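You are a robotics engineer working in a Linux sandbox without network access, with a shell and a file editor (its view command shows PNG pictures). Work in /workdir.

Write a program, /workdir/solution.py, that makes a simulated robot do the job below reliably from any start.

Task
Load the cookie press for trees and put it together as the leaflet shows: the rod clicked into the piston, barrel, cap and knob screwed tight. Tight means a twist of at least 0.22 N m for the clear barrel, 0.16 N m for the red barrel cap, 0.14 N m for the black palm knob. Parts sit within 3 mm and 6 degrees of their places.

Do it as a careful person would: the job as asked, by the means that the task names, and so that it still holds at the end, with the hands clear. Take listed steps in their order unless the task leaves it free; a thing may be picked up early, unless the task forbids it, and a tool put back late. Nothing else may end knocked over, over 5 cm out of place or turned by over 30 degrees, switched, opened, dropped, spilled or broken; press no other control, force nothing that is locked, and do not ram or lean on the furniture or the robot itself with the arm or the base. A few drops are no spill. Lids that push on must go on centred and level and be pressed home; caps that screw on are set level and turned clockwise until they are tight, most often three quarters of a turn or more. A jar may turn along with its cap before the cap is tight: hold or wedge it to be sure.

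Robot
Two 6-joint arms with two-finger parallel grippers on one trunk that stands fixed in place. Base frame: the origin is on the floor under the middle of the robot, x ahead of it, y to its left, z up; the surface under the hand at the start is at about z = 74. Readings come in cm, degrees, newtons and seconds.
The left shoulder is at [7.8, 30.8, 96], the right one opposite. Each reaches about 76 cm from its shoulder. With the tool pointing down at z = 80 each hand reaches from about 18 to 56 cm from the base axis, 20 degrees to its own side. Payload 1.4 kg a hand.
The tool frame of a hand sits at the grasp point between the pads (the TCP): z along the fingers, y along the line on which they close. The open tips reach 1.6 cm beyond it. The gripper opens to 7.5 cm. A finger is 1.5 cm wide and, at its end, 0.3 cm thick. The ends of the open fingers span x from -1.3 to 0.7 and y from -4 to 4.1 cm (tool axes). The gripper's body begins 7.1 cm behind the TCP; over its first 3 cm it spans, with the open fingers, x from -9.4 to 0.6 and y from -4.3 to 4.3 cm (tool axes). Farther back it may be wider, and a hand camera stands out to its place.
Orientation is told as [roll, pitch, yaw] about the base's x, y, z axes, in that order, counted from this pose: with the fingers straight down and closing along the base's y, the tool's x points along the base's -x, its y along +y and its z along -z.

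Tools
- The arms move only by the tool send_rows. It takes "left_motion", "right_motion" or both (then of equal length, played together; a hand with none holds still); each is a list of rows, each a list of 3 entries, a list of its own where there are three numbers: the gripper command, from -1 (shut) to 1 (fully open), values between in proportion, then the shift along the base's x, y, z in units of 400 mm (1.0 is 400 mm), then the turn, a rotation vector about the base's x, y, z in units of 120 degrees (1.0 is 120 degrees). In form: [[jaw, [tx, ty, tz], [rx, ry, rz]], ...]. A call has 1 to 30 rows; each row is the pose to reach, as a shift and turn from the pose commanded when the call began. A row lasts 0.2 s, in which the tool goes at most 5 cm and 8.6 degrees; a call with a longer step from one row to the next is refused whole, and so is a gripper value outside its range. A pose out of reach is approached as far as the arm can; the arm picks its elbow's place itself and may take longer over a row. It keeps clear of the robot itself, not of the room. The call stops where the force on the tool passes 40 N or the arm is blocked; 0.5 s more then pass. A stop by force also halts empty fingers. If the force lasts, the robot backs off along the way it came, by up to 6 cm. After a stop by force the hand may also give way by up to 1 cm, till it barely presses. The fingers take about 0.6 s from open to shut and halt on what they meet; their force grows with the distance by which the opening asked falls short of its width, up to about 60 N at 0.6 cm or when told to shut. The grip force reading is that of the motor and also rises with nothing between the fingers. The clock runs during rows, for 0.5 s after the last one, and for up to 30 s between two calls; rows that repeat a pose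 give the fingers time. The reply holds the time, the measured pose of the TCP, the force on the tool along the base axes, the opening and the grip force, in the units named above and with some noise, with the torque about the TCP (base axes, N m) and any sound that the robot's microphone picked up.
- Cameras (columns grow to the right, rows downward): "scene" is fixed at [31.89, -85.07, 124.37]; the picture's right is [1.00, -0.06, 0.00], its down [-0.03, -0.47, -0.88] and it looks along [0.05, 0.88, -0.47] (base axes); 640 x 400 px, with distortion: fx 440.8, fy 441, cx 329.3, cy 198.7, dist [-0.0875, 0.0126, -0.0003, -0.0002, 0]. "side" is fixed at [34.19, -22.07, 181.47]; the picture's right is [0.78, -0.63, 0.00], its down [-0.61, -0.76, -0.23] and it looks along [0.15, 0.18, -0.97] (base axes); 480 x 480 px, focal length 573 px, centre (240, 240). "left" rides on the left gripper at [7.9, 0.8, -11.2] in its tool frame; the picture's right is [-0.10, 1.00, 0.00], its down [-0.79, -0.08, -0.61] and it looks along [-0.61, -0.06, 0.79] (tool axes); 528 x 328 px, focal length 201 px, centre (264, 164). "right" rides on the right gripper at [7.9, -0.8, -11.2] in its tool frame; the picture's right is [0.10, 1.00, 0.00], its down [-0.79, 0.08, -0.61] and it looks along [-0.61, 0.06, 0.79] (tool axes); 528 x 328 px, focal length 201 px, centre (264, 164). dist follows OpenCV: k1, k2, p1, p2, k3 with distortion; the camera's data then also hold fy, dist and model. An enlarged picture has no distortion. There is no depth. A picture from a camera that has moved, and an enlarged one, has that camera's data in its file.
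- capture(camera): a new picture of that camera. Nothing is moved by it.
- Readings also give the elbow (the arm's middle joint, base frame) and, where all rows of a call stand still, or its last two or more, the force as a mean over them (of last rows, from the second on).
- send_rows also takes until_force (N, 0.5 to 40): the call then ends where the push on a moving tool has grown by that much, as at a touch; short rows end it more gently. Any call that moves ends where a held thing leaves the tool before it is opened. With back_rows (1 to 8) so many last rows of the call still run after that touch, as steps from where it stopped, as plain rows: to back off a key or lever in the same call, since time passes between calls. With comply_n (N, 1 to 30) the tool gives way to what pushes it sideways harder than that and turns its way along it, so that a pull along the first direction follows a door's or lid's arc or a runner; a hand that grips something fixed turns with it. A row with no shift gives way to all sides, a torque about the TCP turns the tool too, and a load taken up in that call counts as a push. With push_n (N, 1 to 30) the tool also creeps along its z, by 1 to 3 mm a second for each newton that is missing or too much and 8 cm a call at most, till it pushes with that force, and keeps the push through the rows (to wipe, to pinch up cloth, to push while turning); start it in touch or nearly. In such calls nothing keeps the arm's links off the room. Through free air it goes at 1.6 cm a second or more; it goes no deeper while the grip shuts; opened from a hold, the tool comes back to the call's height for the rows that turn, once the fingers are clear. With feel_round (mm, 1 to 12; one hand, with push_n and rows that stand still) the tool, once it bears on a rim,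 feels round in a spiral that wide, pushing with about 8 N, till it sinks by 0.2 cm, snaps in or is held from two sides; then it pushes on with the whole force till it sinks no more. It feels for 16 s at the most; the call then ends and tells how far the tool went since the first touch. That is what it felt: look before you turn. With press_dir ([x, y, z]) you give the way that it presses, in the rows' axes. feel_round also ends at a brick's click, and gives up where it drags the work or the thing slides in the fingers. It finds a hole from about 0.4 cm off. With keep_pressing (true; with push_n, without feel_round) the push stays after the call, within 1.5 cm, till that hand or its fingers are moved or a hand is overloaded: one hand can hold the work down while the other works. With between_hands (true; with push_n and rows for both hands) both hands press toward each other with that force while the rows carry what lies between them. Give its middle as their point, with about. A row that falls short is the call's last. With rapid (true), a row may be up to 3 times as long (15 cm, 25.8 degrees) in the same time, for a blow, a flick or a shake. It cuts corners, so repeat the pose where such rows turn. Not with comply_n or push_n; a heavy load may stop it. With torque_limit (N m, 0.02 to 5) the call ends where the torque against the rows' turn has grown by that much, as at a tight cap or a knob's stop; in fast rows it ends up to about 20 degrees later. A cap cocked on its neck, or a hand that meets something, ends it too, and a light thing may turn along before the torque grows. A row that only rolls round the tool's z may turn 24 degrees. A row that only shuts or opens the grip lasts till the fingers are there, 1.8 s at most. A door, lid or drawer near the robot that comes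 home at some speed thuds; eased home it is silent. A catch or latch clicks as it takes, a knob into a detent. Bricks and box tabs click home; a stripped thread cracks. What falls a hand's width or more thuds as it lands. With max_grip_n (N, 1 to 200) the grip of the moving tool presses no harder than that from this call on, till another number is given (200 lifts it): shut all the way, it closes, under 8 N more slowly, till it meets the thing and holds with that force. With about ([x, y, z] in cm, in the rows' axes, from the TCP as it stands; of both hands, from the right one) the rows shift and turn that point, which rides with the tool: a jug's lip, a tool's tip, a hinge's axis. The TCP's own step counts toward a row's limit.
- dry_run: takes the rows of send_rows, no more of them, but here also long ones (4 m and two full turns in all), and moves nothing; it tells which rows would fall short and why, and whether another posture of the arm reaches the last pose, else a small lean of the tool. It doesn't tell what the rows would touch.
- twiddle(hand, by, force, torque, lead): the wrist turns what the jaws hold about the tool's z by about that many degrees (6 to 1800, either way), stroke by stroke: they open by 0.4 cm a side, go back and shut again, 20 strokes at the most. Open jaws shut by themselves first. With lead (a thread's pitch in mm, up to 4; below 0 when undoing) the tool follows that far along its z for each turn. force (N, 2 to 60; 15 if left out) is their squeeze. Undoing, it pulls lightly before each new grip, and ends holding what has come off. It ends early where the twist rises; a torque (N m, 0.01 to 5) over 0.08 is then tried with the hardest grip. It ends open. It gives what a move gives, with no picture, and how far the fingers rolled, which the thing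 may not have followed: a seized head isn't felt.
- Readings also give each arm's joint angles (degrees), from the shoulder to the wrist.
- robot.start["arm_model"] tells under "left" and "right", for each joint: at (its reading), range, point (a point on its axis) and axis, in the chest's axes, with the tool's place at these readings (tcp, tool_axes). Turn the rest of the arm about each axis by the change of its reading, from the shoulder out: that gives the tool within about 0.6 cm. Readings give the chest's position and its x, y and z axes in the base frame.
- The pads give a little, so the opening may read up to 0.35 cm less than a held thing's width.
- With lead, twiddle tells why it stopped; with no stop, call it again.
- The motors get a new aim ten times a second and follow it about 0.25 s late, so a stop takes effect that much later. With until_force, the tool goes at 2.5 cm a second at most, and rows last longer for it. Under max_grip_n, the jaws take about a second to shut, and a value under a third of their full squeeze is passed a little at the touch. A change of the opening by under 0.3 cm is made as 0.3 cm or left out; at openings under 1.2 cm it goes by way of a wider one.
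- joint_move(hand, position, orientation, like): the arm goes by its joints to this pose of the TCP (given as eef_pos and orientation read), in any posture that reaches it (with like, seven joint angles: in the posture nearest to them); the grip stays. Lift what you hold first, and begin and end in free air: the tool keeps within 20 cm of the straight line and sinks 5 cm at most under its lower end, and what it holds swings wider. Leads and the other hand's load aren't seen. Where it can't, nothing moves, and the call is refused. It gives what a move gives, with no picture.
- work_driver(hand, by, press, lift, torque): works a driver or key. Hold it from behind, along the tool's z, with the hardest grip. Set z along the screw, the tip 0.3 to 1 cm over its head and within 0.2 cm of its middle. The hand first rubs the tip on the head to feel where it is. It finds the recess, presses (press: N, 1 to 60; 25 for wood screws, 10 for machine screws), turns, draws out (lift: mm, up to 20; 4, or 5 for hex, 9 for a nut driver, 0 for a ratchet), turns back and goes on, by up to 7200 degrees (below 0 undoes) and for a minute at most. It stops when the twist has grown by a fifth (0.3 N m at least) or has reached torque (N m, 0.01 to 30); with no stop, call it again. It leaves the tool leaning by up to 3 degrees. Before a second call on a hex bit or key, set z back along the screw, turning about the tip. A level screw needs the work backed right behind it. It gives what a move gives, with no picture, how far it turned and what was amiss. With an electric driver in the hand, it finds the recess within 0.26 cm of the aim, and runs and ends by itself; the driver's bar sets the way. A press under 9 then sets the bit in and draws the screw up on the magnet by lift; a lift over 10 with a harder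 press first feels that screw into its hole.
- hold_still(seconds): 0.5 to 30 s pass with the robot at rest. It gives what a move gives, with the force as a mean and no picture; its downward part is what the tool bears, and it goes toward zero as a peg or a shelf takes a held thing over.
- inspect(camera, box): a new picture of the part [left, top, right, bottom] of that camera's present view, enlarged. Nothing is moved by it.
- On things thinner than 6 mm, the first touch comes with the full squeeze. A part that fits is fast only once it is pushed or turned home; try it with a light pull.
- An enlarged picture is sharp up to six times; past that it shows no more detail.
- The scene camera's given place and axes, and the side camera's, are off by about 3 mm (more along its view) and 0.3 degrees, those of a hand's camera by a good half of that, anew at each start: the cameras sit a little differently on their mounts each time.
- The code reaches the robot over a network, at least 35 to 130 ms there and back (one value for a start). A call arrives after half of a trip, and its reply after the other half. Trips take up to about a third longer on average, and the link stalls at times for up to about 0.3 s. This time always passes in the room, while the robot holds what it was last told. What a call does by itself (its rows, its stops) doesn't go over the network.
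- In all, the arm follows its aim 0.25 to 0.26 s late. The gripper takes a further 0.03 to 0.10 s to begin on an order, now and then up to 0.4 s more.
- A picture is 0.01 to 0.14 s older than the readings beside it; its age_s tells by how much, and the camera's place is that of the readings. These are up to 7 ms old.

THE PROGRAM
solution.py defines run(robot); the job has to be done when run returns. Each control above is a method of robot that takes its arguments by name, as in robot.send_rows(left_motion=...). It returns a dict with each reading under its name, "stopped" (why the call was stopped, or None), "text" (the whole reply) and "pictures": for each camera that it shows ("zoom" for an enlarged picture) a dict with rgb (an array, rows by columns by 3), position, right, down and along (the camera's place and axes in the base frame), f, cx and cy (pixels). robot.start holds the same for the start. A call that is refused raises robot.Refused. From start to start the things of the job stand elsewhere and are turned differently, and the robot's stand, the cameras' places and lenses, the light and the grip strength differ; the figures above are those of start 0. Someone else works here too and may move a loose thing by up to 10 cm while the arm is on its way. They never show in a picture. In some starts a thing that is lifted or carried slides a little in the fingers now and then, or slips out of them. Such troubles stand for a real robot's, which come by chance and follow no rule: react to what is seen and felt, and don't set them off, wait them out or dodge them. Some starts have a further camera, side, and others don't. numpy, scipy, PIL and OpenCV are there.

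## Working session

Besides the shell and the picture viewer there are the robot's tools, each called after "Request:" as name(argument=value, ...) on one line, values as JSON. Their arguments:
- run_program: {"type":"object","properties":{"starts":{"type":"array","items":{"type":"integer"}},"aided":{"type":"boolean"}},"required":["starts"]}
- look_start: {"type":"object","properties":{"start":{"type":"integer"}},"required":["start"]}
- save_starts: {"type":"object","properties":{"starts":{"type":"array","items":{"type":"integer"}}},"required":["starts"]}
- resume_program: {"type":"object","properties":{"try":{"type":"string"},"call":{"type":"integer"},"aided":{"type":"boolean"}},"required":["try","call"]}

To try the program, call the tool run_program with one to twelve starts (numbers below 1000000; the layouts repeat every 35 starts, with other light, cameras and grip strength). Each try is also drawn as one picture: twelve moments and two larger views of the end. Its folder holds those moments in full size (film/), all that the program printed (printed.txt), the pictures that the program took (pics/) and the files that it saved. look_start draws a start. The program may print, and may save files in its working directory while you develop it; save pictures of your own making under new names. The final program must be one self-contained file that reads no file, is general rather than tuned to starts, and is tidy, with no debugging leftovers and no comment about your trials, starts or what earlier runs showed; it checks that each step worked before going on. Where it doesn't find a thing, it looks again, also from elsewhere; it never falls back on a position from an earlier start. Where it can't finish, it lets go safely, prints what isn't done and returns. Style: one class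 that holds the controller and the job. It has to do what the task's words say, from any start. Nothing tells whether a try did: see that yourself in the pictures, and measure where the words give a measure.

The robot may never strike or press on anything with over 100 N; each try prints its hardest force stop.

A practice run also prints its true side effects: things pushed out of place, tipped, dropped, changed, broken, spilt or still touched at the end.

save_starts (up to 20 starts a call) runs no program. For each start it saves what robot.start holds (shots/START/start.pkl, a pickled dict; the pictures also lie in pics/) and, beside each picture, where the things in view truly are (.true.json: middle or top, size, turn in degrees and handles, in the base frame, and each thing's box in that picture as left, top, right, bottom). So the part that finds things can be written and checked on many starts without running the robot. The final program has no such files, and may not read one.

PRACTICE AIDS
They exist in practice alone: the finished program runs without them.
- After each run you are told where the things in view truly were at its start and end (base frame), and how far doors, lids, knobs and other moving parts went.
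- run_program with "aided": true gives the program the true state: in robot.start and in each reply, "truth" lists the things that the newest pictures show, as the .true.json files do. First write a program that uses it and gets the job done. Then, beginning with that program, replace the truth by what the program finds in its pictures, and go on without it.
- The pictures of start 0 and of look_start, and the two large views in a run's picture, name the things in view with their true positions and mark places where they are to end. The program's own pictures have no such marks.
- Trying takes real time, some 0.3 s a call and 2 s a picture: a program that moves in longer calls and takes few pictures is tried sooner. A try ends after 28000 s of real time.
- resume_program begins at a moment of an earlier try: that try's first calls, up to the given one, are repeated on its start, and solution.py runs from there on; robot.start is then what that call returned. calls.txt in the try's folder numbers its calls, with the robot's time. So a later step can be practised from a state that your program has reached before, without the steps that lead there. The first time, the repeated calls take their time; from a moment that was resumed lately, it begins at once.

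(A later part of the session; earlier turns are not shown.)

```bash
cd /workdir; cat src/p4_core.py src/p5a_route.py
```

```text
# ---------------------------------------------------------------- the controller and the job

class CookiePress:
    """Finds the parts, keeps track of them and puts the press together with both arms."""

    def __init__(self, robot):
        self.robot = robot
        self.cov = np.zeros((0, 0))
        self.table, self.fallen = np.zeros(GRID.shape[:2], bool), set()
        self.arms, self.frames = {}, {}
        for hand in HANDS:
            arm = arm_geometry(robot.start["arm_model"][hand], robot.start["chest position"])
            arm.error, arm.slot = ARM_TYPICAL.copy(), self.new_slot(ARM_SPREAD)
            arm.angles, arm.jaw, arm.held = None, 1.0, None
            self.arms[hand] = arm
        self.note(robot.start)
        for arm in self.arms.values():
            arm.aim = arm.read
        for camera, picture in robot.start["pictures"].items():
            view = as_view(picture)
            if camera in HANDS:
                mount = compose(invert(self.arms[camera].read), view.pose)
                self.add(camera + " camera", camera, mount, [0.18] * 3 + [0.2 * DEG] * 3)
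            else:
                self.add(camera + " camera", None, view.pose, [0.4] * 3 + [0.3 * DEG] * 3)
            frame = self.frames[camera + " camera"]
            frame.mount, frame.view = frame.pose, view

    # ---- the filter

    def new_slot(self, spread):
        size = len(self.cov)
        self.cov = np.pad(self.cov, (0, len(spread)))
        self.cov[size:, size:] = np.diag(np.square(spread))
        return slice(size, len(self.cov))

    def add(self, name, parent, pose, spread):
        """Starts to track a frame afresh; its pose and spread are given in its parent's frame."""
        slot = self.frames[name].slot if name in self.frames else self.new_slot(spread)
        self.cov[slot], self.cov[:, slot] = 0, 0
        self.frames[name] = Record(parent=parent, pose=pose, slot=slot, shape=SHAPES.get(name))
        self.loosen(name, spread)

    def forget(self, name):
        """The part is no longer where it was thought to be."""
        self.attach(name, None)
        self.frames[name].shape = None

    def loosen(self, name, spread):
        slot = self.frames[name].slot
        self.cov[slot, slot] += np.diag(np.square(spread))

    def locate(self, name):
        """A frame's pose in the room, and how small changes of the filter's state move it."""
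        jacobian = np.zeros((6, len(self.cov)))
        if name is None:
            return (np.zeros(3), np.eye(3)), jacobian
        if name in HANDS:
            arm = self.arms[name]
            pose, jacobian[:, arm.slot] = true_tool(arm, arm.angles)
            return pose, jacobian
        frame = self.frames[name]
        base, jacobian = self.locate(frame.parent)
        pose = compose(base, frame.pose)
        jacobian = lever(pose[0] - base[0]) @ jacobian
        jacobian[:, frame.slot] += both(base[1])
        return pose, jacobian

    def pose(self, name):
        return self.locate(name)[0]

    def root(self, name):
        """The part at the bottom of a part's stack, or the hand that holds that stack."""
        parent = self.frames[name].parent if name in self.frames else None
        return self.root(parent) if parent else name

    def relation(self, name, other):
        """How the filter's state moves a frame against another one, in the room's axes."""
        (pose, jacobian), (base, base_jacobian) = self.locate(name), self.locate(other)
        return jacobian - lever(pose[0] - base[0]) @ base_jacobian

    def attach(self, name, parent):
        """From now on the frame moves with this parent."""
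        frame, base = self.frames[name], self.pose(parent)
        change = np.eye(len(self.cov))
        change[frame.slot] = both(base[1].T) @ self.relation(name, parent)
        frame.pose, frame.parent = compose(invert(base), self.pose(name)), parent
        self.cov = change @ self.cov @ change.T

    def correct(self, rows, values, noise):
        """Takes in the measurement that rows times the state's error comes to these values."""
        gain = np.linalg.solve(rows @ self.cov @ rows.T + noise, rows @ self.cov).T
        self.cov = self.cov - gain @ rows @ self.cov
        self.cov = (self.cov + self.cov.T) / 2
        change = gain @ values
        for arm in self.arms.values():
            arm.error += change[arm.slot]
        for frame in self.frames.values():
            frame.pose = nudged(frame.pose, change[frame.slot])

    def note(self, reply):
        """Keeps a reply's readings; the play in an arm that has moved is partly new."""
        self.reading = reply
        for hand, arm in self.arms.items():
            R = Rotation.from_euler("xyz", reply[hand + "_orientation"], degrees=True).as_matrix()
            arm.read = np.array(reply[hand + "_eef_pos"], float), R @ TOOL_DOWN
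            arm.opening = reply[hand + "_gripper_width"]
            arm.force = np.array(reply[hand + "_contact_force"], float)
            angles, before = solve_joints(arm, *arm.read)[0], arm.angles
            moved = 0 if before is None else abs(angles - before).max()
            if moved > 0.15 * DEG:
                play = arm.slot.start + np.arange(12, 18)
                kept = 0.92 * np.exp(-moved / (20 * DEG))
                arm.error[12:18] *= kept
                self.cov[play] *= kept
                self.cov[:, play] *= kept
                self.cov[play, play] += (1 - kept ** 2) * PLAY ** 2
            arm.angles = angles

    # ---- looking

    def parts(self):
        """The things whose places are known."""
        return [name for name, frame in self.frames.items() if frame.shape
                and (self.root(name) in HANDS or self.frames[self.root(name)].shape)]

    def stack(self, name):
        """A part and all that is joined to it."""
        return [other for other in self.parts() if self.root(other) == self.root(name)]

    def hidden(self, eye, points, name):
        """Which points other parts or the robot hide from the eye."""
        covered = pierced(TORSO_BLOCK, points, eye)
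        for other in self.parts():
            if other != name:
                p, R = self.pose(other)
                covered |= blocked(SHAPES[other], (points - p) @ R, (eye - p) @ R)
        for hand, arm in self.arms.items():
            p, R = self.pose(hand)
            local, local_eye = (points - p) @ R, (eye - p) @ R
            covered |= pierced(PALM, local, local_eye) | pierced(WRIST, local, local_eye)
            for mirror in ([1, 1, 1], [1, -1, 1]):
                inner = [0, arm.opening / 2, 0]
                covered |= pierced(FINGER, local * mirror - inner, local_eye * mirror - inner)
            joints = linkage(arm, arm.angles).points
            covered |= grazed(np.linspace(joints[:4], joints[1:5], 7).reshape(-1, 3), 4.5, points, eye)
        return covered

    def snap(self, camera, window=None):
        """A new picture, whole or of a window, placed where its camera truly is."""
        if window is None:
            picture = self.robot.capture(camera=camera)["pictures"][camera]
        else:
            picture = self.robot.inspect(camera=camera, box=window)["pictures"]["zoom"]
        view = as_view(picture)
        view.camera = camera + " camera"
        if camera in HANDS:
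            read = compose(view.pose, invert(self.frames[view.camera].mount))
            self.arms[camera].angles = solve_joints(self.arms[camera], *read)[0]
        view.pose = self.pose(view.camera)
        return view

    def close_up(self, camera, name):
        """An enlarged picture of a part, or None if the camera can't see enough of it."""
        view, pose = self.frames[camera + " camera"].view, self.pose(name)
        view.pose = self.pose(camera + " camera")
        edges = visible_outline(view, SHAPES[name], pose,
                                lambda points: self.hidden(view.pose[0], points, name), 120)
        if edges.share < 0.35:
            return None
        relation, model = self.relation(name, camera + " camera"), edge_model(view, edges, pose)
        motion = model.motion[..., :6] @ relation
        margin = 2 + 2.5 * np.sqrt(dot(motion @ self.cov, motion).mean(0))
        offsets = model.pixels - view.centre
        pixels = view.centre + offsets * (1 + view.bulge * dot(offsets, offsets)[:, None] / view.f ** 2)
        low, high = pixels.min(0) - margin, pixels.max(0) + margin
        extra = np.maximum(view.size / 6 - (high - low), 0) / 2
        window = np.r_[np.maximum(low - extra, 0), np.minimum(high + extra, view.size)]
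        return self.snap(camera, [int(round(edge)) for edge in window])

    def fit(self, view, name):
        """How well a thing fits a picture near its expected place; None if it is out of sight."""
        view.pose, relation = self.pose(view.camera), self.relation(name, view.camera)
        return fit_outline(view, SHAPES[name], self.pose(name), relation @ self.cov @ relation.T,
                           lambda points: self.hidden(view.pose[0], points, name))

    def measure(self, view, name):
        """Corrects the filter by a thing in a picture. False if the picture does not show it
        where it should, None if it is out of sight."""
        fit = self.fit(view, name)
        if fit is None:
            return None
        if fit.support < 0.4 or fit.surprise > 30 or fit.match < 0.2:
            return False
        rows, values, noise = as_measurement(fit, self.pose(name)[0] - view.pose[0])
        self.correct(rows @ self.relation(name, view.camera), values, noise)
        return True

    def look(self, camera, name):
        view = self.close_up(camera, name)
        return view and self.measure(view, name)

    # ---- moving

    def play(self, hand, poses, start, **options):
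        """Sends tool poses, as the arm reads them, as rows counted from the start pose."""
        arm = self.arms[hand]
        while poses:
            rows = []
            for p, R in poses[:30]:
                shift, spin = (p - start[0]) / 40, turn_vector(R @ start[1].T) / (120 * DEG)
                if np.linalg.norm(spin) > 1.4:
                    break
                rows.append([float(arm.jaw), shift.tolist(), spin.tolist()])
            self.note(self.robot.send_rows(**{hand + "_motion": rows}, **options))
            end, poses = poses[len(rows) - 1], poses[len(rows):]
            arm.aim = arm.aim[0] + end[0] - start[0], end[1] @ start[1].T @ arm.aim[1]
            start, stopped = end, self.reading["stopped"]
            if stopped:
                arm.aim = arm.read
            self.mind_load(hand)
            if stopped:
                return False
        return True

    def mind_load(self, hand):
        """Notices when a part has left the fingers."""
        arm = self.arms[hand]
        if arm.held and self.reading["stopped"]:
            self.note(self.robot.hold_still(seconds=1))
        if arm.held and arm.opening < 0.75 * arm.width:
            name, arm.held = arm.held, None
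            self.forget(name)
            self.fallen.add(name)
            raise Trouble(f"the {name} slipped out of the {hand} hand")

    def follow(self, hand, path, pace, **options):
        """Goes through closely spaced joint readings by about pace cm a row. False if stopped."""
        arm = self.arms[hand]
        chain = linkage(arm, path)
        start = chain.p[0], chain.R[0]
        turns = np.linalg.norm(turn_vector(chain.R[1:] @ chain.R[:-1].transpose(0, 2, 1)), axis=1)
        steps = np.maximum(np.linalg.norm(np.diff(chain.p, axis=0), axis=1) / pace, turns / (7.5 * DEG))
        progress = np.r_[0, np.cumsum(steps + 1e-9)]
        rows = np.arange(int(progress[-1] + 2.5))
        speed = np.minimum(np.minimum(rows + 1, rows[::-1] + 1) / 2.2, 1)
        marks = np.cumsum(speed) / speed.sum() * progress[-1]
        chain = linkage(arm, np.stack([np.interp(marks, progress, a) for a in path.T], 1))
        return self.play(hand, list(zip(chain.p, chain.R)), start, **options)

    def line(self, hand, start, goal, count=12):
        """Joint readings and spare reach along the straight way between two true poses."""
        p, R = zip(*(blend(start, goal, share) for share in np.linspace(0, 1, count)))
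        return joint_readings(self.arms[hand], np.array(p), np.array(R))

    def glide(self, hand, goal, pace=2.0, **options):
        return self.follow(hand, self.line(hand, self.pose(hand), goal)[0], pace, **options)

    def shift(self, hand, by, pace=2.0, **options):
        return self.glide(hand, shifted(self.pose(hand), by), pace, **options)

    def settle(self, hand, goal, tolerance=0.06, way=UP):
        """Works against the joints' friction till the tool is at the goal, above all across the way."""
        for _ in range(7):
            miss = goal[0] - self.pose(hand)[0]
            if np.linalg.norm(miss - way * (miss @ way) * 0.6) < tolerance:
                break
            self.glide(hand, goal)

    def relax(self, hand):
        """Takes back whatever the arm has been told beyond the place where it is."""
        arm = self.arms[hand]
        self.follow(hand, np.linspace(solve_joints(arm, *arm.aim)[0], arm.angles, 6), 2.5)

    def push(self, hand, force):
        """Presses straight down with about this force until the hand is relaxed."""
        arm = self.arms[hand]
        goal = pressing(arm, arm.angles, -force * UP)
        return self.follow(hand, np.linspace(solve_joints(arm, *arm.aim)[0], goal, 6), 1.5)

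    def set_jaw(self, hand, opening, force=None):
        """Opens or shuts the fingers where the hand stands."""
        arm = self.arms[hand]
        arm.jaw = 2 * min(opening, FULL_OPENING) / FULL_OPENING - 1
        self.play(hand, [arm.read] * 2, arm.read, **({"max_grip_n": force} if force else {}))

    # ---- keeping clear

    def carried(self, hand, opening=None):
        """The spheres of a gripper and of what it holds, in the tool's frame."""
        back = invert(self.pose(hand))
        load = [body_spheres(SHAPES[name], compose(back, self.pose(name))) for name in self.stack(hand)]
        return np.vstack([hand_spheres(self.arms[hand].opening if opening is None else opening)] + load)

    def clearance(self, hand, path, carried, ignore=()):
        """The least gap that the arm leaves to its surroundings at each of these joint readings."""
        centres, radii = arm_spheres(self.arms[hand], path, carried)
        gaps = np.minimum(2 * (centres[..., 2] - radii - TABLE_Z), 6)
        solids = [bulk(SHAPES[name], self.pose(name)) for name in self.parts()
                  if name not in ignore and self.root(name) != hand]
        for solid in solids + [TORSO]:
            reach = np.linalg.norm(solid.half) + 5 + radii
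            near = np.square(centres - solid.centre).sum(-1) < reach ** 2
            gaps[near] = np.minimum(gaps[near], distance(solid, centres[near]) - radii[near.nonzero()[1]])
        other = other_hand(hand)
        if other in ignore:
            return gaps.min(1)
        spheres = arm_spheres(self.arms[other], self.arms[other].angles[None],
                              hand_spheres(self.arms[other].opening))
        return np.minimum(gaps.min(1), gaps_to(spheres, centres, radii))

    def leeway(self, hand, angles, spare):
        """How far joint readings stay from the ends of their ranges and of the reach, in degrees."""
        low, high = self.arms[hand].limits.T
        return np.minimum(np.minimum(angles - low, high - angles).min(-1) / DEG, 6 * (spare - 0.4))

    def route(self, hand, goal):
        """The joint readings on a short way to the goal that keeps well clear of everything."""
        arm, start = self.arms[hand], self.pose(hand)
        low, high = arm.limits.T + [[3 * DEG], [-3 * DEG]]
        low[2] = 15 * DEG
        carried, end = self.carried(hand), joint_readings(arm, *goal)[0]
        best = None
        for lift, inward in ((None, 0), (0, 0), (4, 0), (8, 0), (13, 0), (19, 0), (6, 8), (13, 8),
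                             (20, 8), (13, 16), (24, 16)):
            stops = [arm.angles, end]
            if lift is not None:
                height = max(start[0][2], goal[0][2]) + lift
                tops = [shifted(pose, (height - pose[0][2]) * UP
                                + inward * unit((arm.foot - pose[0]) * [1, 1, 0]))
                        for pose in (start, goal)]
                over = np.vstack([self.line(hand, start, tops[0], 4)[0][1:],
                                  self.line(hand, tops[1], goal, 4)[0][:-1]])
                stops[1:1] = np.clip(over, low, high)
            path = np.vstack([np.linspace(a, b, int(abs(b - a).max() / (2.5 * DEG)) + 1, endpoint=False)
                              for a, b in zip(stops, stops[1:])] + [end])
            gaps = self.clearance(hand, path, carried)
            gone = np.r_[0, np.cumsum(np.linalg.norm(np.diff(linkage(arm, path).p, axis=0), axis=1))]
            wanted = np.minimum(np.minimum(gaps[0] + gone / 4, gaps[-1] + (gone[-1] - gone) / 4), 3)
            lack = np.maximum(wanted - gaps, 0).max()
            cost = gone[-1] + 40 * lack + 1000 * (gaps.min() < min(0.5, gaps[0] - 0.1, gaps[-1] - 0.1))
            if best is None or cost < best[0]:
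                best = cost, path
            if lack < 0.05:
                break
        if best[0] > 1000:
            raise Trouble(f"the {hand} arm finds no free way")
        return best[1]

    def travel(self, hand, goal):
        pace = 3.5 if self.arms[hand].held else 4.7
        if not self.follow(hand, self.route(hand, goal), pace):
            raise Trouble(f"the {hand} arm was stopped on its way: {self.reading['stopped']}")

    def park(self, hand):
        """Takes an idle hand out of the way, to its own side."""
        home = station(hand, *HOME)
        if np.linalg.norm(self.pose(hand)[0] - home[0]) > 4:
            self.travel(hand, home)

    def retreat(self, hand):
        """Backs a hand away from whatever is round its fingers."""
        p, R = self.pose(hand)
        if R[2, 2] > -0.6 and not self.arms[hand].held and self.gap_at(p) < 1 and p[2] > TABLE_Z + 5:
            return self.shift(hand, -7 * R[:, 2])
        spheres = self.carried(hand)
        lowest = p[2] + (spheres[:, :3] @ R[2] - spheres[:, 3]).min()
        near = [bulk(SHAPES[name], self.pose(name)) for name in self.parts()
                if self.root(name) != hand and not SHAPES[name].flat]
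        tops = [solid.centre[2] + solid.half[0] * np.hypot(*solid.axes[:2, 2]) + solid.half[1] * abs(solid.axes[2, 2])
                for solid in near if np.linalg.norm((solid.centre - p)[:2]) < 6]
        rise = max(tops + [TABLE_Z + 2]) + 2 - lowest
        return rise < 0.5 or self.shift(hand, rise * UP)
```

```bash
cd /workdir; cat src/p5b_find.py src/p6_grasp.py
```

```text
    # ---- finding things

    def gap_at(self, points, ignore=()):
        """How far each point is from the nearest thing."""
        return np.min([distance(bulk(SHAPES[name], self.pose(name)), points)
                       for name in self.parts() if name not in ignore] + [distance(TORSO, points)], 0)

    def suppose(self, view, name, centre, R, slack):
        """Tracks a thing or its stack afresh, as showing in the picture where this place of its
        middle would. The slack tells how far it may be from resting level there."""
        shape, root = SHAPES[name], self.root(name)
        pose = centre - R[:, 2] * shape.height / 2, R
        if root != name:
            pose = compose(pose, compose(invert(self.pose(name)), self.pose(root)))
        self.add(root, None, pose, [6, 6, 0.03 + slack, 0.004 + slack / 4, 0.004 + slack / 4, 0.1])
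        across = along(centre - view.pose[0])[:, :2].T
        rows = across @ (lever(R[:, 2] * shape.height / 2) @ self.relation(name, view.camera))[:3]
        self.correct(rows, np.zeros(2), np.eye(2) * (1 if shape.flat else 0.4) ** 2)

    def rating(self, view, name, guess):
        """How well a guess at a thing's place fits a picture."""
        self.suppose(view, name, *guess)
        fit = self.fit(view, name)
        self.forget(self.root(name))
        return 0 if fit is None or fit.match < 0.35 else fit.support - fit.surprise / 200 - 0.08 * guess[2]

    def hints(self, name):
        """Where other things suggest that the middle of this one is, and how it is turned."""
        known = self.parts()
        if name == "rod" and "holder" in known:
            return [(self.on_axis("holder", 6.1), np.eye(3))]
        if name == "rack" and "disc" in known:
            centre = self.pose("disc")[0] * [1, 1, 0]
            ends = [self.pose(end)[0] - centre for end in ("star", "heart") if end in known]
            return [(centre + (TABLE_Z + 0.3) * UP, turn(np.arctan2(y, x) * UP)) for x, y, _ in ends]
        return []

    def seek(self, view, name):
        """Searches a picture for a thing whose place is unknown, and takes a closer look."""
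        shape, eye = SHAPES[name], self.pose(view.camera)[0]

        def usable(centres):
            return ~self.hidden(eye, centres, name) & (self.gap_at(centres) > shape.half.min() / 2)

        view.pose = self.pose(view.camera)
        if self.root(name) == name:
            guesses = sightings(view, shape, rests(name, name in self.fallen), usable) + self.hints(name)
        else:
            height = self.height(name, self.root(name)) + shape.height / 2
            guesses = sightings(view, shape, [(height, np.eye(3))], usable)
        ratings = [self.rating(view, name, (*guess, 0)) for guess in guesses]
        for k in np.argsort(ratings)[:-3:-1]:
            if ratings[k] < 0.3:
                break
            centre, R = guesses[k]
            self.suppose(view, name, centre, R, 0.5)
            close = self.close_up(view.camera.split()[0], name) or view
            variants = [(centre, R, 0), (centre, R, 1)]
            scores = [self.rating(close, name, variant) for variant in variants]
            if max(scores) > 0.55:
                self.suppose(view, name, *variants[np.argmax(scores)])
                if self.measure(close, name):
                    return
                self.forget(self.root(name))

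    def scan(self, camera):
        """Measures the things in a camera's view, and seeks those whose places are unknown."""
        view = self.snap(camera)
        roots = [name for name in self.parts() if self.root(name) == name]
        for root in roots:
            self.loosen(root, [0.03, 0.03, 0, 0, 0, 0])
        fits = {name: self.fit(view, name) for root in roots for name in self.stack(root)}
        clearest = sorted(filter(fits.get, fits), key=lambda name: -fits[name].support * fits[name].share)
        seen = {name: self.measure(view, name) for name in clearest}
        for root in roots:
            if missed([seen.get(name) for name in self.stack(root)]):
                if missed([self.look(camera, name) for name in self.stack(root)]):
                    self.forget(root)
        for name in SHAPES:
            if name not in self.parts():
                self.seek(view, name)
        if camera in HANDS and list(seen.values()).count(True) > 1:
            view.pose = self.pose(view.camera)
            self.table |= framed(view, GRID) & tinted(sample(view.colours, project(view, GRID)), "table")

    def vantages(self, lookouts):
        """Moves the hands from one lookout to the next, and yields each camera as it is ready."""
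        for hand in HANDS:
            self.park(hand)
        yield "scene"
        for hand in HANDS:
            for lookout in lookouts:
                goal = station(hand, *lookout)
                if self.clearance(hand, joint_readings(self.arms[hand], *goal)[0][None], self.carried(hand)) > 2:
                    self.travel(hand, goal)
                    yield hand
            self.park(hand)

    def find(self, name):
        """Looks for a thing until its place is known: from where the cameras are, then from elsewhere."""
        if name in self.parts():
            return
        for cameras in (HANDS + ("scene",), self.vantages(LOOKOUTS), self.vantages(LOOKOUTS[::-1])):
            for camera in cameras:
                self.scan(camera)
                if name in self.parts():
                    return
            self.fallen.add(name)
        raise Trouble(f"the {name} is nowhere to be seen")

    def free_spots(self, name, count):
        """Some places on the table, the best first, with room to set a part down and take it again."""
        rest = self.stack(name)
        own = np.min([distance(bulk(SHAPES[part], self.pose(part)), GRID) for part in rest], 0) < 2
        inland = ndimage.distance_transform_edt(ndimage.binary_closing(self.table | own, np.ones((2, 2))))
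        room = np.minimum(self.gap_at(GRID + UP, rest), self.gap_at(GRID + 7 * UP, rest) - 2)
        merit = np.minimum(room, 8) + np.minimum(inland, 7) - np.linalg.norm(GRID - BEST_SITE, axis=2) / 2
        merit[(inland < SHAPES[name].radius + 1.5) | (room < SHAPES[name].radius + 1.5)] = -np.inf
        spots = []
        while len(spots) < count and merit.max() > -np.inf:
            spots.append(GRID.reshape(-1, 3)[merit.argmax()])
            merit[np.linalg.norm(GRID - spots[-1], axis=2) < 5] = -np.inf
        return spots

    # ---- taking and setting down

    def merits(self, hand, pose, grip, opening, rise, ignore):
        """How well the hand can come down by the rise to each spin of a grip on a part."""
        p, R = spun(pose, grip, SPINS)
        stages = [joint_readings(self.arms[hand], p + share * rise * UP, R) for share in (0, 0.4, 1)]
        leeway = np.min([self.leeway(hand, *stage) for stage in stages], 0)
        merit, usable = np.full(len(SPINS), -np.inf), np.flatnonzero(leeway > 3)
        if len(usable):
            spheres, ignore = hand_spheres(opening), [other_hand(hand), *ignore]
            gap = np.min([self.clearance(hand, angles[usable], spheres, ignore) for angles, _ in stages], 0)
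            merit[usable] = (np.where(gap > 0.1, 2 * np.sqrt(np.clip(gap, 0, 2.5)), -np.inf)
                             + np.minimum(leeway[usable], 20) / 10
                             - abs(stages[0][0][usable, 4:]).sum(1) / 3)
        return merit

    def stance(self, hand, pose, hold, opening, rise, ignore):
        """The merit of the best way to have a part at this pose with this hold, and the tool's
        pose in the part's frame for it."""
        merit = self.merits(hand, pose, invert(hold), opening, rise, ignore)
        return merit.max(), turned(invert(hold), np.zeros(3), turn(SPINS[merit.argmax()] * UP))

    def choose(self, name, pose, choices, goals):
        """The best hand and hold to take a part from this pose to one of the goals, or None.
        A goal is a pose, the rise above it that is needed, and the parts to be ignored there."""
        fit, (p, R), plans = FITS[name], pose, []
        ends = [(p, R), (p + R[:, 2] * SHAPES[name].height, R * [1, -1, -1])][:1 + fit.two_way]
        near, opening = self.stack(name) + ["holder"] * (name == "rod"), min(fit.width + 2, FULL_OPENING)
        for hand in HANDS:
            for rank, hold in enumerate(choices):
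                takes = [self.stance(hand, pose, hold, opening, 5, near) + (pose,) for pose in ends]
                merit, grip, pose = max(takes, key=lambda take: take[0])
                for goal in goals if merit > -np.inf else ():
                    there = self.stance(hand, goal[0], hold, fit.width + 1, goal[1], near + goal[2])[0]
                    plans.append(Record(merit=merit + there - 0.3 * rank, hand=hand, grip=grip,
                                        pose=pose, opening=opening, goal=goal[0], near=near))
        return max((plan for plan in plans if plan.merit > -np.inf), key=lambda plan: plan.merit,
                   default=None)

    def check(self, camera, *names):
        """Makes sure that a loose part or a stack is still about where it was, and measures it."""
        root, results = self.root(names[0]), []
        for eye, doubt in ((camera, 0.05), (camera, 0.5), ("scene", 0)):
            if doubt < 0.5 or missed(results):
                self.loosen(root, np.array([1, 1, 0.2, 0.03, 0.03, 0.1]) * doubt)
                results += [self.look(eye, name) for name in names]
            if True in results:
                return
        if missed(results):
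            self.forget(root)
            raise Trouble(f"the {names[0]} is not where it was")

    def check_load(self, hand):
        """Measures how the held part sits in the fingers, in which it may have slid."""
        name = self.arms[hand].held
        for doubt in (0.04, 0.5):
            self.loosen(name, [doubt, 0.02, doubt, 0.005, doubt / 3, 0.005])
            if any([self.look(hand, part) for part in self.stack(name)]):
                return
        raise Trouble(f"the {name} is not seen in the {hand} hand")

    def clasp(self, hand, width, squeeze):
        """Shuts the fingers on something that should be so wide."""
        arm = self.arms[hand]
        self.set_jaw(hand, 0, squeeze)
        if abs(arm.opening - width) > 0.45:
            raise Trouble(f"the {hand} hand shut to {arm.opening} cm instead of {width}")
        arm.width = arm.opening

    def take(self, name, plan):
        """Picks a part up as planned, looking at it anew on the way down."""
        hand, fit, frame = plan.hand, FITS[name], self.frames[name]
        frame.pose = plan.pose

        def above(rise):
            return shifted(compose(self.pose(name), plan.grip), rise * UP)

        self.park(other_hand(hand))
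        self.set_jaw(hand, plan.opening)
        self.travel(hand, above(5))
        self.scan(hand)
        if self.frames[name] is not frame or not frame.shape:
            raise Trouble(f"the {name} has been moved")
        self.check(hand, name)
        self.look("scene", name)
        if self.clearance(hand, self.line(hand, above(5), above(0))[0], self.carried(hand), plan.near).min() < -0.3:
            raise Trouble(f"something is in the way to the {name}")
        self.glide(hand, above(1.2))
        self.check(hand, name)
        self.glide(hand, above(0), 0.6)
        self.settle(hand, above(0), 0.09 if name in ("disc", "piston") else 0.15)
        self.clasp(hand, fit.width, fit.squeeze)
        self.lift(hand, name, 5)

    def lift(self, hand, name, rise):
        """Lifts a part or a stack that the fingers have shut on."""
        self.attach(name, hand)
        self.arms[hand].held = name
        self.loosen(name, [0.1, 0.15, 0.1, 2 * DEG, 2 * DEG, 2 * DEG])
        self.shift(hand, rise * UP)
        self.check_load(hand)

    def let_go(self, hand, margin=1.2):
        """Opens the fingers by the margin; what they held stays where it is."""
        arm = self.arms[hand]
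        self.relax(hand)
        if arm.held:
            self.attach(arm.held, None)
            self.loosen(arm.held, [0.15, 0.15, 0.1, DEG, DEG, DEG])
            arm.held = None
        self.set_jaw(hand, arm.opening + margin)

    def holding(self, hand, point, axis=UP):
        """The tool's pose that puts the held part's foot at the point, with its axis as given."""
        p, R = self.pose(self.arms[hand].held)
        return shifted(turned(self.pose(hand), p, swing(R[:, 2], axis)), point - p)

    def bring(self, hand, goal, rise, ignore):
        """Carries the held part to so high above the goal."""
        arm = self.arms[hand]
        merit, grip = self.stance(hand, goal, self.frames[arm.held].pose, arm.width + 1, rise, ignore)
        if merit == -np.inf:
            raise Trouble(f"the {hand} hand can't bring the {arm.held} to its place")
        self.travel(hand, shifted(compose(goal, grip), rise * UP))
        self.check_load(hand)

    def set_down(self, hand, goal):
        """Puts the held part on the table at the goal."""
        arm, name = self.arms[hand], self.arms[hand].held
        self.bring(hand, goal, 3, [])
        self.glide(hand, self.holding(hand, goal[0] + 0.8 * UP, goal[1][:, 2]))
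        self.check_load(hand)
        for _ in range(6):
            self.glide(hand, self.holding(hand, goal[0] - 0.25 * UP, goal[1][:, 2]), 0.4)
            if arm.force[2] > 1.5:
                break
        self.let_go(hand)
        self.rest(name, np.r_[self.pose(name)[0][:2], goal[0][2]], goal[1], 0.3)
        self.set_jaw(hand, arm.opening + 1)
        self.retreat(hand)
        self.check(hand, *self.stack(name))

    def rest(self, name, p, R, doubt):
        """Tracks a part afresh that stands or lies on something level."""
        self.add(name, None, (p, R), [doubt, doubt, 0.03, 0.004, 0.004, doubt / 5 * (abs(R[2, 2]) < 0.5)])

    def fetch(self, name, goal):
        """Gets a part into a hand that can take it to the goal, if need be by way of a free spot."""
        fit = FITS[name]
        for _ in range(3):
            if self.root(name) in HANDS:
                return self.root(name)
            self.find(name)
            plan = self.choose(name, self.pose(name), fit.good, [goal])
            if plan:
                self.take(name, plan)
                return plan.hand
            spots = [(spot, np.eye(3)) for spot in self.free_spots(name, 10)]
            spots = [(spot, 3, []) for spot in spots if self.choose(name, spot, fit.good[:2], [goal])]
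            plan = self.choose(name, self.pose(name), fit.spare, spots)
            if not plan:
                break
            self.take(name, plan)
            self.set_down(plan.hand, plan.goal)
        raise Trouble(f"no hand can take the {name}")
```

```bash
cd /workdir; cat src/p7_job.py
```

```text
    # ---- fitting parts together

    def on_axis(self, guide, height):
        p, R = self.pose(guide)
        return p + height * R[:, 2]

    def height(self, name, guide):
        """How high a part's foot is along its guide."""
        p, R = self.pose(guide)
        return (self.pose(name)[0] - p) @ R[:, 2]

    def lowest_foot(self, hand, fit):
        """How low the held part can go before the fingers meet the rim."""
        if fit.rim is None:
            return fit.seat
        p, R = self.frames[self.arms[hand].held].pose
        spheres = hand_spheres(fit.width + 0.8)
        return max(fit.seat, fit.rim + 0.15 - ((spheres[:, :3] - p) @ R[:, 2] - spheres[:, 3]).min())

    def line_up(self, hand, fit):
        """Holds the part just above its entry, in line with its guide."""
        for tolerance in (0.15, 0.07, 0.05):
            self.settle(hand, self.holding(hand, self.on_axis(fit.guide, fit.entry + 0.7)), tolerance)
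            if tolerance > 0.05:
                self.check_load(hand)
                self.check(hand, fit.guide)

    def sink(self, hand, fit, depth):
        """Lowers the held part along its guide to this height. False if it catches on the way."""
        arm = self.arms[hand]
        for _ in range(20):
            height = self.height(arm.held, fit.guide)
            if height < depth + 0.15 or arm.force[2] > 4 and height < depth + 0.35:
                return True
            if arm.force[2] > 4 and not self.wiggle(hand, fit):
                return False
            goal = max(depth, self.height(arm.held, fit.guide) - 1.5)
            self.glide(hand, self.holding(hand, self.on_axis(fit.guide, goal)), 0.5)
        return False

    def wiggle(self, hand, fit):
        """Feels round in a spiral under a light push. True if the held part has dropped in."""
        arm = self.arms[hand]
        self.relax(hand)
        start, height = self.pose(hand), self.height(arm.held, fit.guide)
        self.push(hand, 4)
        for inner, outer in ((0, 0.3), (0.3, 0.5), (0.5, 0.7)):
            share = np.linspace(0, 1, 40)
            offsets = np.interp(share, [0, 0.1, 0.9, 1], [0, inner, outer, 0])[:, None] * heading(14 * share)
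            path = joint_readings(arm, start[0] + offsets, np.tile(start[1], (len(share), 1, 1)))[0]
            self.follow(hand, pressing(arm, path, -4 * UP), 0.3)
            if self.height(arm.held, fit.guide) < height - 0.35:
                break
        self.relax(hand)
        return self.height(arm.held, fit.guide) < height - 0.35

    def insert(self, name):
        """Fetches a part and lowers it into its place, or as far as the fingers allow."""
        fit = FITS[name]
        self.scan("scene")
        self.find("ring")
        depth = fit.seat if fit.rim is None else max(fit.seat, fit.rim - SHAPES[name].height + 1)
        goal = (self.on_axis(fit.guide, depth), np.eye(3)), fit.entry + 2.5 - depth, self.stack("ring")
        hand = self.fetch(name, goal)
        self.bring(hand, *goal)
        self.check(hand, fit.guide)
        for _ in range(3):
            self.line_up(hand, fit)
            if self.sink(hand, fit, self.lowest_foot(hand, fit)):
                return hand
            self.glide(hand, self.holding(hand, self.on_axis(fit.guide, fit.entry + 1.5)), 1)
        raise Trouble(f"the {name} does not go in")

    def join(self, name, base, height, play):
        """From now on a part sits on the base, at this height and within so much play."""
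        self.add(name, base, (height * UP, np.eye(3)), [play, play, 0.1, play / 6, play / 6, 0])

    def drop_in(self, name, play):
        """Puts in a part that needs no force, and sees that it has come to rest at its seat."""
        fit = FITS[name]
        hand = self.insert(name)
        self.let_go(hand, 0.8)
        self.join(name, fit.guide, fit.seat, play)
        self.loosen(name, [0, 0, 0.25, 0.04, 0.04, 0])
        self.retreat(hand)
        self.check(hand, fit.guide)
        self.confirm_seat(hand, name, fit.guide, fit.seat)

    def confirm_seat(self, hand, name, base, seat):
        seen = self.look(hand, name) | self.look("scene", name)
        lean = angle_between(self.pose(name)[1][:, 2], self.pose(base)[1][:, 2])
        if not seen or abs(self.height(name, base) - seat) > 0.3 or lean > 5 * DEG:
            self.forget(name)
            raise Trouble(f"the {name} does not sit in its place")

    def click_rod(self):
        hand = self.insert("rod")
        for force in (13, 17, 21, 24):
            if not self.push(hand, force) or "snap" in str(self.reading.get("heard")):
                break
        clicked = "snap" in str(self.reading.get("heard"))
        self.relax(hand)
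        if not clicked:
            raise Trouble("the rod does not click into the piston")
        self.let_go(hand, 2)
        self.join("rod", "piston", FITS["rod"].seat, 0.02)
        self.loosen("piston", [0.06, 0.06, 0.02, 0.005, 0.005, 0])
        self.retreat(hand)
        self.check(hand, "rod", "barrel")

    # ---- screwing

    def wind(self, hand, name, angle, push=0, pace=3.0, **options):
        """Turns the hand about a part's axis, pressing down meanwhile. False if it is stopped."""
        arm, centre, start = self.arms[hand], self.pose(name)[0], self.pose(hand)
        p, R = spun((centre, np.eye(3)), shifted(start, -centre),
                    np.linspace(0, angle, 2 + int(abs(angle) / (4 * DEG))))
        path = joint_readings(arm, p, R)[0]
        if push:
            path = pressing(arm, path, -push * UP)
            path = np.vstack([np.linspace(solve_joints(arm, *arm.aim)[0], path[0], 6), path])
        return self.follow(hand, path, pace, **options)

    def facing(self, hand, name):
        """A frame at an upright part's foot, from which the spins of this hand are counted."""
        p = self.pose(name)[0]
        out = p - self.arms[hand].foot
        return p, turn(np.arctan2(out[1], out[0]) * UP)

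    def spin(self, hand, name):
        across = self.pose(hand)[1][:, 1] @ self.facing(hand, name)[1]
        return np.arctan2(-across[0], across[1])

    def free_spins(self, hand, name, lift=0):
        pose = shifted(self.facing(hand, name), lift * UP)
        return self.merits(hand, pose, THREADS[name].grip, FULL_OPENING, 0, self.stack(name)) > -np.inf

    def regrip(self, hand, name, spin):
        """Takes a part that is being screwed on at this spin, letting go of it first if need be."""
        def at(spins):
            return spun(self.facing(hand, name), THREADS[name].grip, spins)

        def goal(spin):
            return tuple(part[0] for part in at([spin]))

        self.let_go(hand, FITS[name].width + 2 - self.arms[hand].opening)
        now, (p, R) = self.spin(hand, name), self.pose(hand)
        if angle_between(R[:, 2], goal(now)[1][:, 2]) > 10 * DEG or np.linalg.norm(p - goal(now)[0]) > 2:
            self.retreat(hand)
            self.travel(hand, shifted(goal(spin), (self.stack_top() - goal(spin)[0][2] + 3) * UP))
            self.check(hand, name)
            self.glide(hand, shifted(goal(spin), UP))
        else:
            self.loosen(self.root(name), [0.3, 0.3, 0.02, 0, 0, 0])
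            self.check(hand, name)
            path = joint_readings(self.arms[hand], *at(np.linspace(now, spin, 40)))[0]
            self.follow(hand, np.vstack([self.arms[hand].angles, path]), 3)
        self.check(hand, name, THREADS[name].base)
        self.settle(hand, goal(spin), 0.15)
        self.clasp(hand, FITS[name].width, 60)

    def stack_top(self):
        return max(self.on_axis(name, SHAPES[name].height)[2] for name in self.stack("ring"))

    def run_down(self, hand, name, turns):
        """Screws a part on with one hand, while the push keeps what is under it from turning."""
        screw, left = THREADS[name], turns * 2 * np.pi
        while left > 0.2:
            low, high = widest_arc(self.free_spins(hand, name))
            if high - low < 40 * DEG:
                raise Trouble(f"the {hand} hand has no room to turn the {name}")
            stroke = min(high - low, left)
            self.regrip(hand, name, min(high, (low + high + stroke) / 2))
            self.wind(hand, name, -stroke, 10)
            self.relax(hand)
            left -= stroke
            p, R = self.frames[name].pose
            self.frames[name].pose = np.r_[p[:2], max(p[2] - screw.pitch * stroke / 2 / np.pi, screw.seat)], R
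            self.loosen(name, [0, 0, 0.04, 0, 0, 0])

    def plan_steadying(self, hand, name):
        """The other hand's grip on the steadied part, and the spins that it leaves to this hand."""
        screw, helper, plans = THREADS[name], other_hand(hand), []
        lift = screw.lift * UP
        free = self.free_spins(hand, name, screw.lift)
        p, R = spun(shifted(self.facing(hand, name), lift), screw.grip, SPINS)
        turning = arm_spheres(self.arms[hand], joint_readings(self.arms[hand], p, R)[0],
                              hand_spheres(FITS[name].width + 2))
        pose = shifted(self.facing(helper, screw.steadied), lift)
        opening = min(FITS[screw.steadied].width + 2.5, FULL_OPENING)
        for hold in screw.steady_holds:
            merit = np.minimum(*(self.merits(helper, pose, invert(shifted(hold, back * UP)), opening, 0,
                                             self.stack(name)) for back in (0, 6)))
            p, R = spun(pose, invert(hold), SPINS)
            for k in np.flatnonzero(merit > -np.inf):
                angles = joint_readings(self.arms[helper], p[k:k + 1], R[k:k + 1])[0]
                gaps = gaps_to(arm_spheres(self.arms[helper], angles, hand_spheres(opening)), *turning)
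                arc = widest_arc(free & (gaps > 1))
                plans.append(Record(merit=merit[k] + 1.5 * min(arc[1] - arc[0], 2.2), arc=arc,
                                    hold=hold, spin=SPINS[k], opening=opening))
        plans = [plan for plan in plans if plan.arc[1] - plan.arc[0] > 40 * DEG]
        if not plans:
            raise Trouble(f"the {helper} hand finds no room to hold the {screw.steadied}")
        return max(plans, key=lambda plan: plan.merit)

    def steady(self, helper, name, plan):
        """The helping hand comes in from the side and grips the part."""
        def goal(back):
            p, R = self.facing(helper, name)
            return compose((p, R @ turn(plan.spin * UP)), invert(shifted(plan.hold, back * UP)))

        self.set_jaw(helper, plan.opening)
        self.travel(helper, goal(6))
        for part in self.stack(name):
            self.look(helper, part)
        self.glide(helper, goal(2.5))
        for part in self.stack(name):
            self.look(helper, part)
        self.glide(helper, goal(0), 1)
        self.settle(helper, goal(0), 0.15)
        self.clasp(helper, FITS[name].width, 60)

    def twist(self, hand):
        """The clockwise twist that this hand puts on the work, as both wrists feel it."""
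        own, other = (self.reading[side + "_wrist_torque"][2] for side in (hand, other_hand(hand)))
        return (own - other) / 2

    def tighten(self, hand, name, arc):
        """Turns a steadied part until the twist is well over what is asked for."""
        for stroke in range(14):
            if stroke:
                self.regrip(hand, name, arc[1])
            for _ in range(25):
                room = self.spin(hand, name) - arc[0]
                if room < 4 * DEG:
                    break
                if self.twist(hand) < 0.1:
                    self.wind(hand, name, -min(room, 12 * DEG), torque_limit=0.12)
                else:
                    self.wind(hand, name, -2 * DEG)
                if self.twist(hand) > THREADS[name].twist:
                    return self.relax(hand)
        raise Trouble(f"the {name} does not get tight")

    def screw_on(self, name):
        """Sets a part on its thread, runs it down and tightens it against the other hand."""
        screw = THREADS[name]
        if self.root(name) != "ring":
            hand = self.insert(name)
            self.let_go(hand)
            self.join(name, screw.base, self.height(name, screw.base), 0.05)
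        self.find("ring")
        hand = max(HANDS, key=lambda hand: np.ptp(widest_arc(self.free_spins(hand, name)))
                   + (self.gap_at(self.pose(hand)[0]) < 2))
        helper = other_hand(hand)
        self.retreat(helper)
        self.park(helper)
        self.run_down(hand, name, screw.turns)
        plan = self.plan_steadying(hand, name)
        self.regrip(hand, name, plan.arc[1])
        site = self.pose("ring")[0]
        if screw.lift:
            self.lift(hand, "ring", screw.lift)
        self.steady(helper, screw.steadied, plan)
        self.tighten(hand, name, plan.arc)
        if screw.lift:
            self.attach("ring", hand)
            self.arms[hand].held = "ring"
        self.let_go(helper, 3)
        self.retreat(helper)
        self.park(helper)
        if screw.lift:
            self.set_down(hand, (site * [1, 1, 0] + TABLE_Z * UP, np.eye(3)))
        else:
            self.let_go(hand, 2.5)
            self.retreat(hand)
            self.check(hand, *self.stack(name)[::-1])
        self.confirm_seat(hand, name, screw.base, screw.seat)

    # ---- the job

    def survey(self):
        for camera in self.vantages(LOOKOUTS[:2]):
            self.scan(camera)
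        self.find("leaflet")

    def place_ring(self):
        """Stands the foot ring where both hands can work on it."""
        self.find("ring")
        spots = self.free_spots("ring", 1)
        if not spots:
            raise Trouble("there is no room to work on the table")
        if self.root("ring") in HANDS or np.linalg.norm(self.pose("ring")[0] - spots[0]) > 1.5:
            site = spots[0], np.eye(3)
            self.set_down(self.fetch("ring", (site, 3, [])), site)

    def recover(self):
        """Gets the hands clear after a step has gone wrong."""
        for hand, arm in self.arms.items():
            self.relax(hand)
        for hand, arm in self.arms.items():
            if not arm.held:
                self.let_go(hand, 2.5)
                self.retreat(hand)
        for hand, arm in self.arms.items():
            if arm.held:
                self.retreat(hand)

    def attempt(self, title, step, *arguments):
        """Tries a step a few times. True once it has worked."""
        for count in range(6):
            try:
                if count:
                    self.recover()
                step(*arguments)
                return True
            except (Trouble, self.robot.Refused) as trouble:
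                print(f"Trouble with '{title}': {trouble}")
        return False

    def steps(self):
        return [("look over the table", self.survey),
                ("stand the foot ring up", self.place_ring),
                ("lay the tree disc into the ring", self.drop_in, "disc", 0.05),
                ("screw the barrel tight", self.screw_on, "barrel"),
                ("load the dough", self.drop_in, "dough", 0.15),
                ("put the piston in", self.drop_in, "piston", 0.07),
                ("click the rod into the piston", self.click_rod),
                ("screw the cap tight", self.screw_on, "cap"),
                ("slide the collar on", self.drop_in, "collar", 0.03),
                ("screw the knob tight", self.screw_on, "knob")]

    def work(self):
        left = self.steps()
        while left and self.attempt(*left[0]):
            left.pop(0)
        self.attempt("clear the hands", self.stand_back)
        print("Not done: " + "; ".join(step[0] for step in left) if left else "The cookie press is ready.")

    def stand_back(self):
        """Puts down whatever is still held and takes both hands away from the work."""
        self.recover()
        for hand, arm in self.arms.items():
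            if arm.held:
                for spot in self.free_spots(arm.held, 1):
                    self.set_down(hand, (spot, np.eye(3)))
            self.park(hand)


def run(robot):
    CookiePress(robot).work()
```

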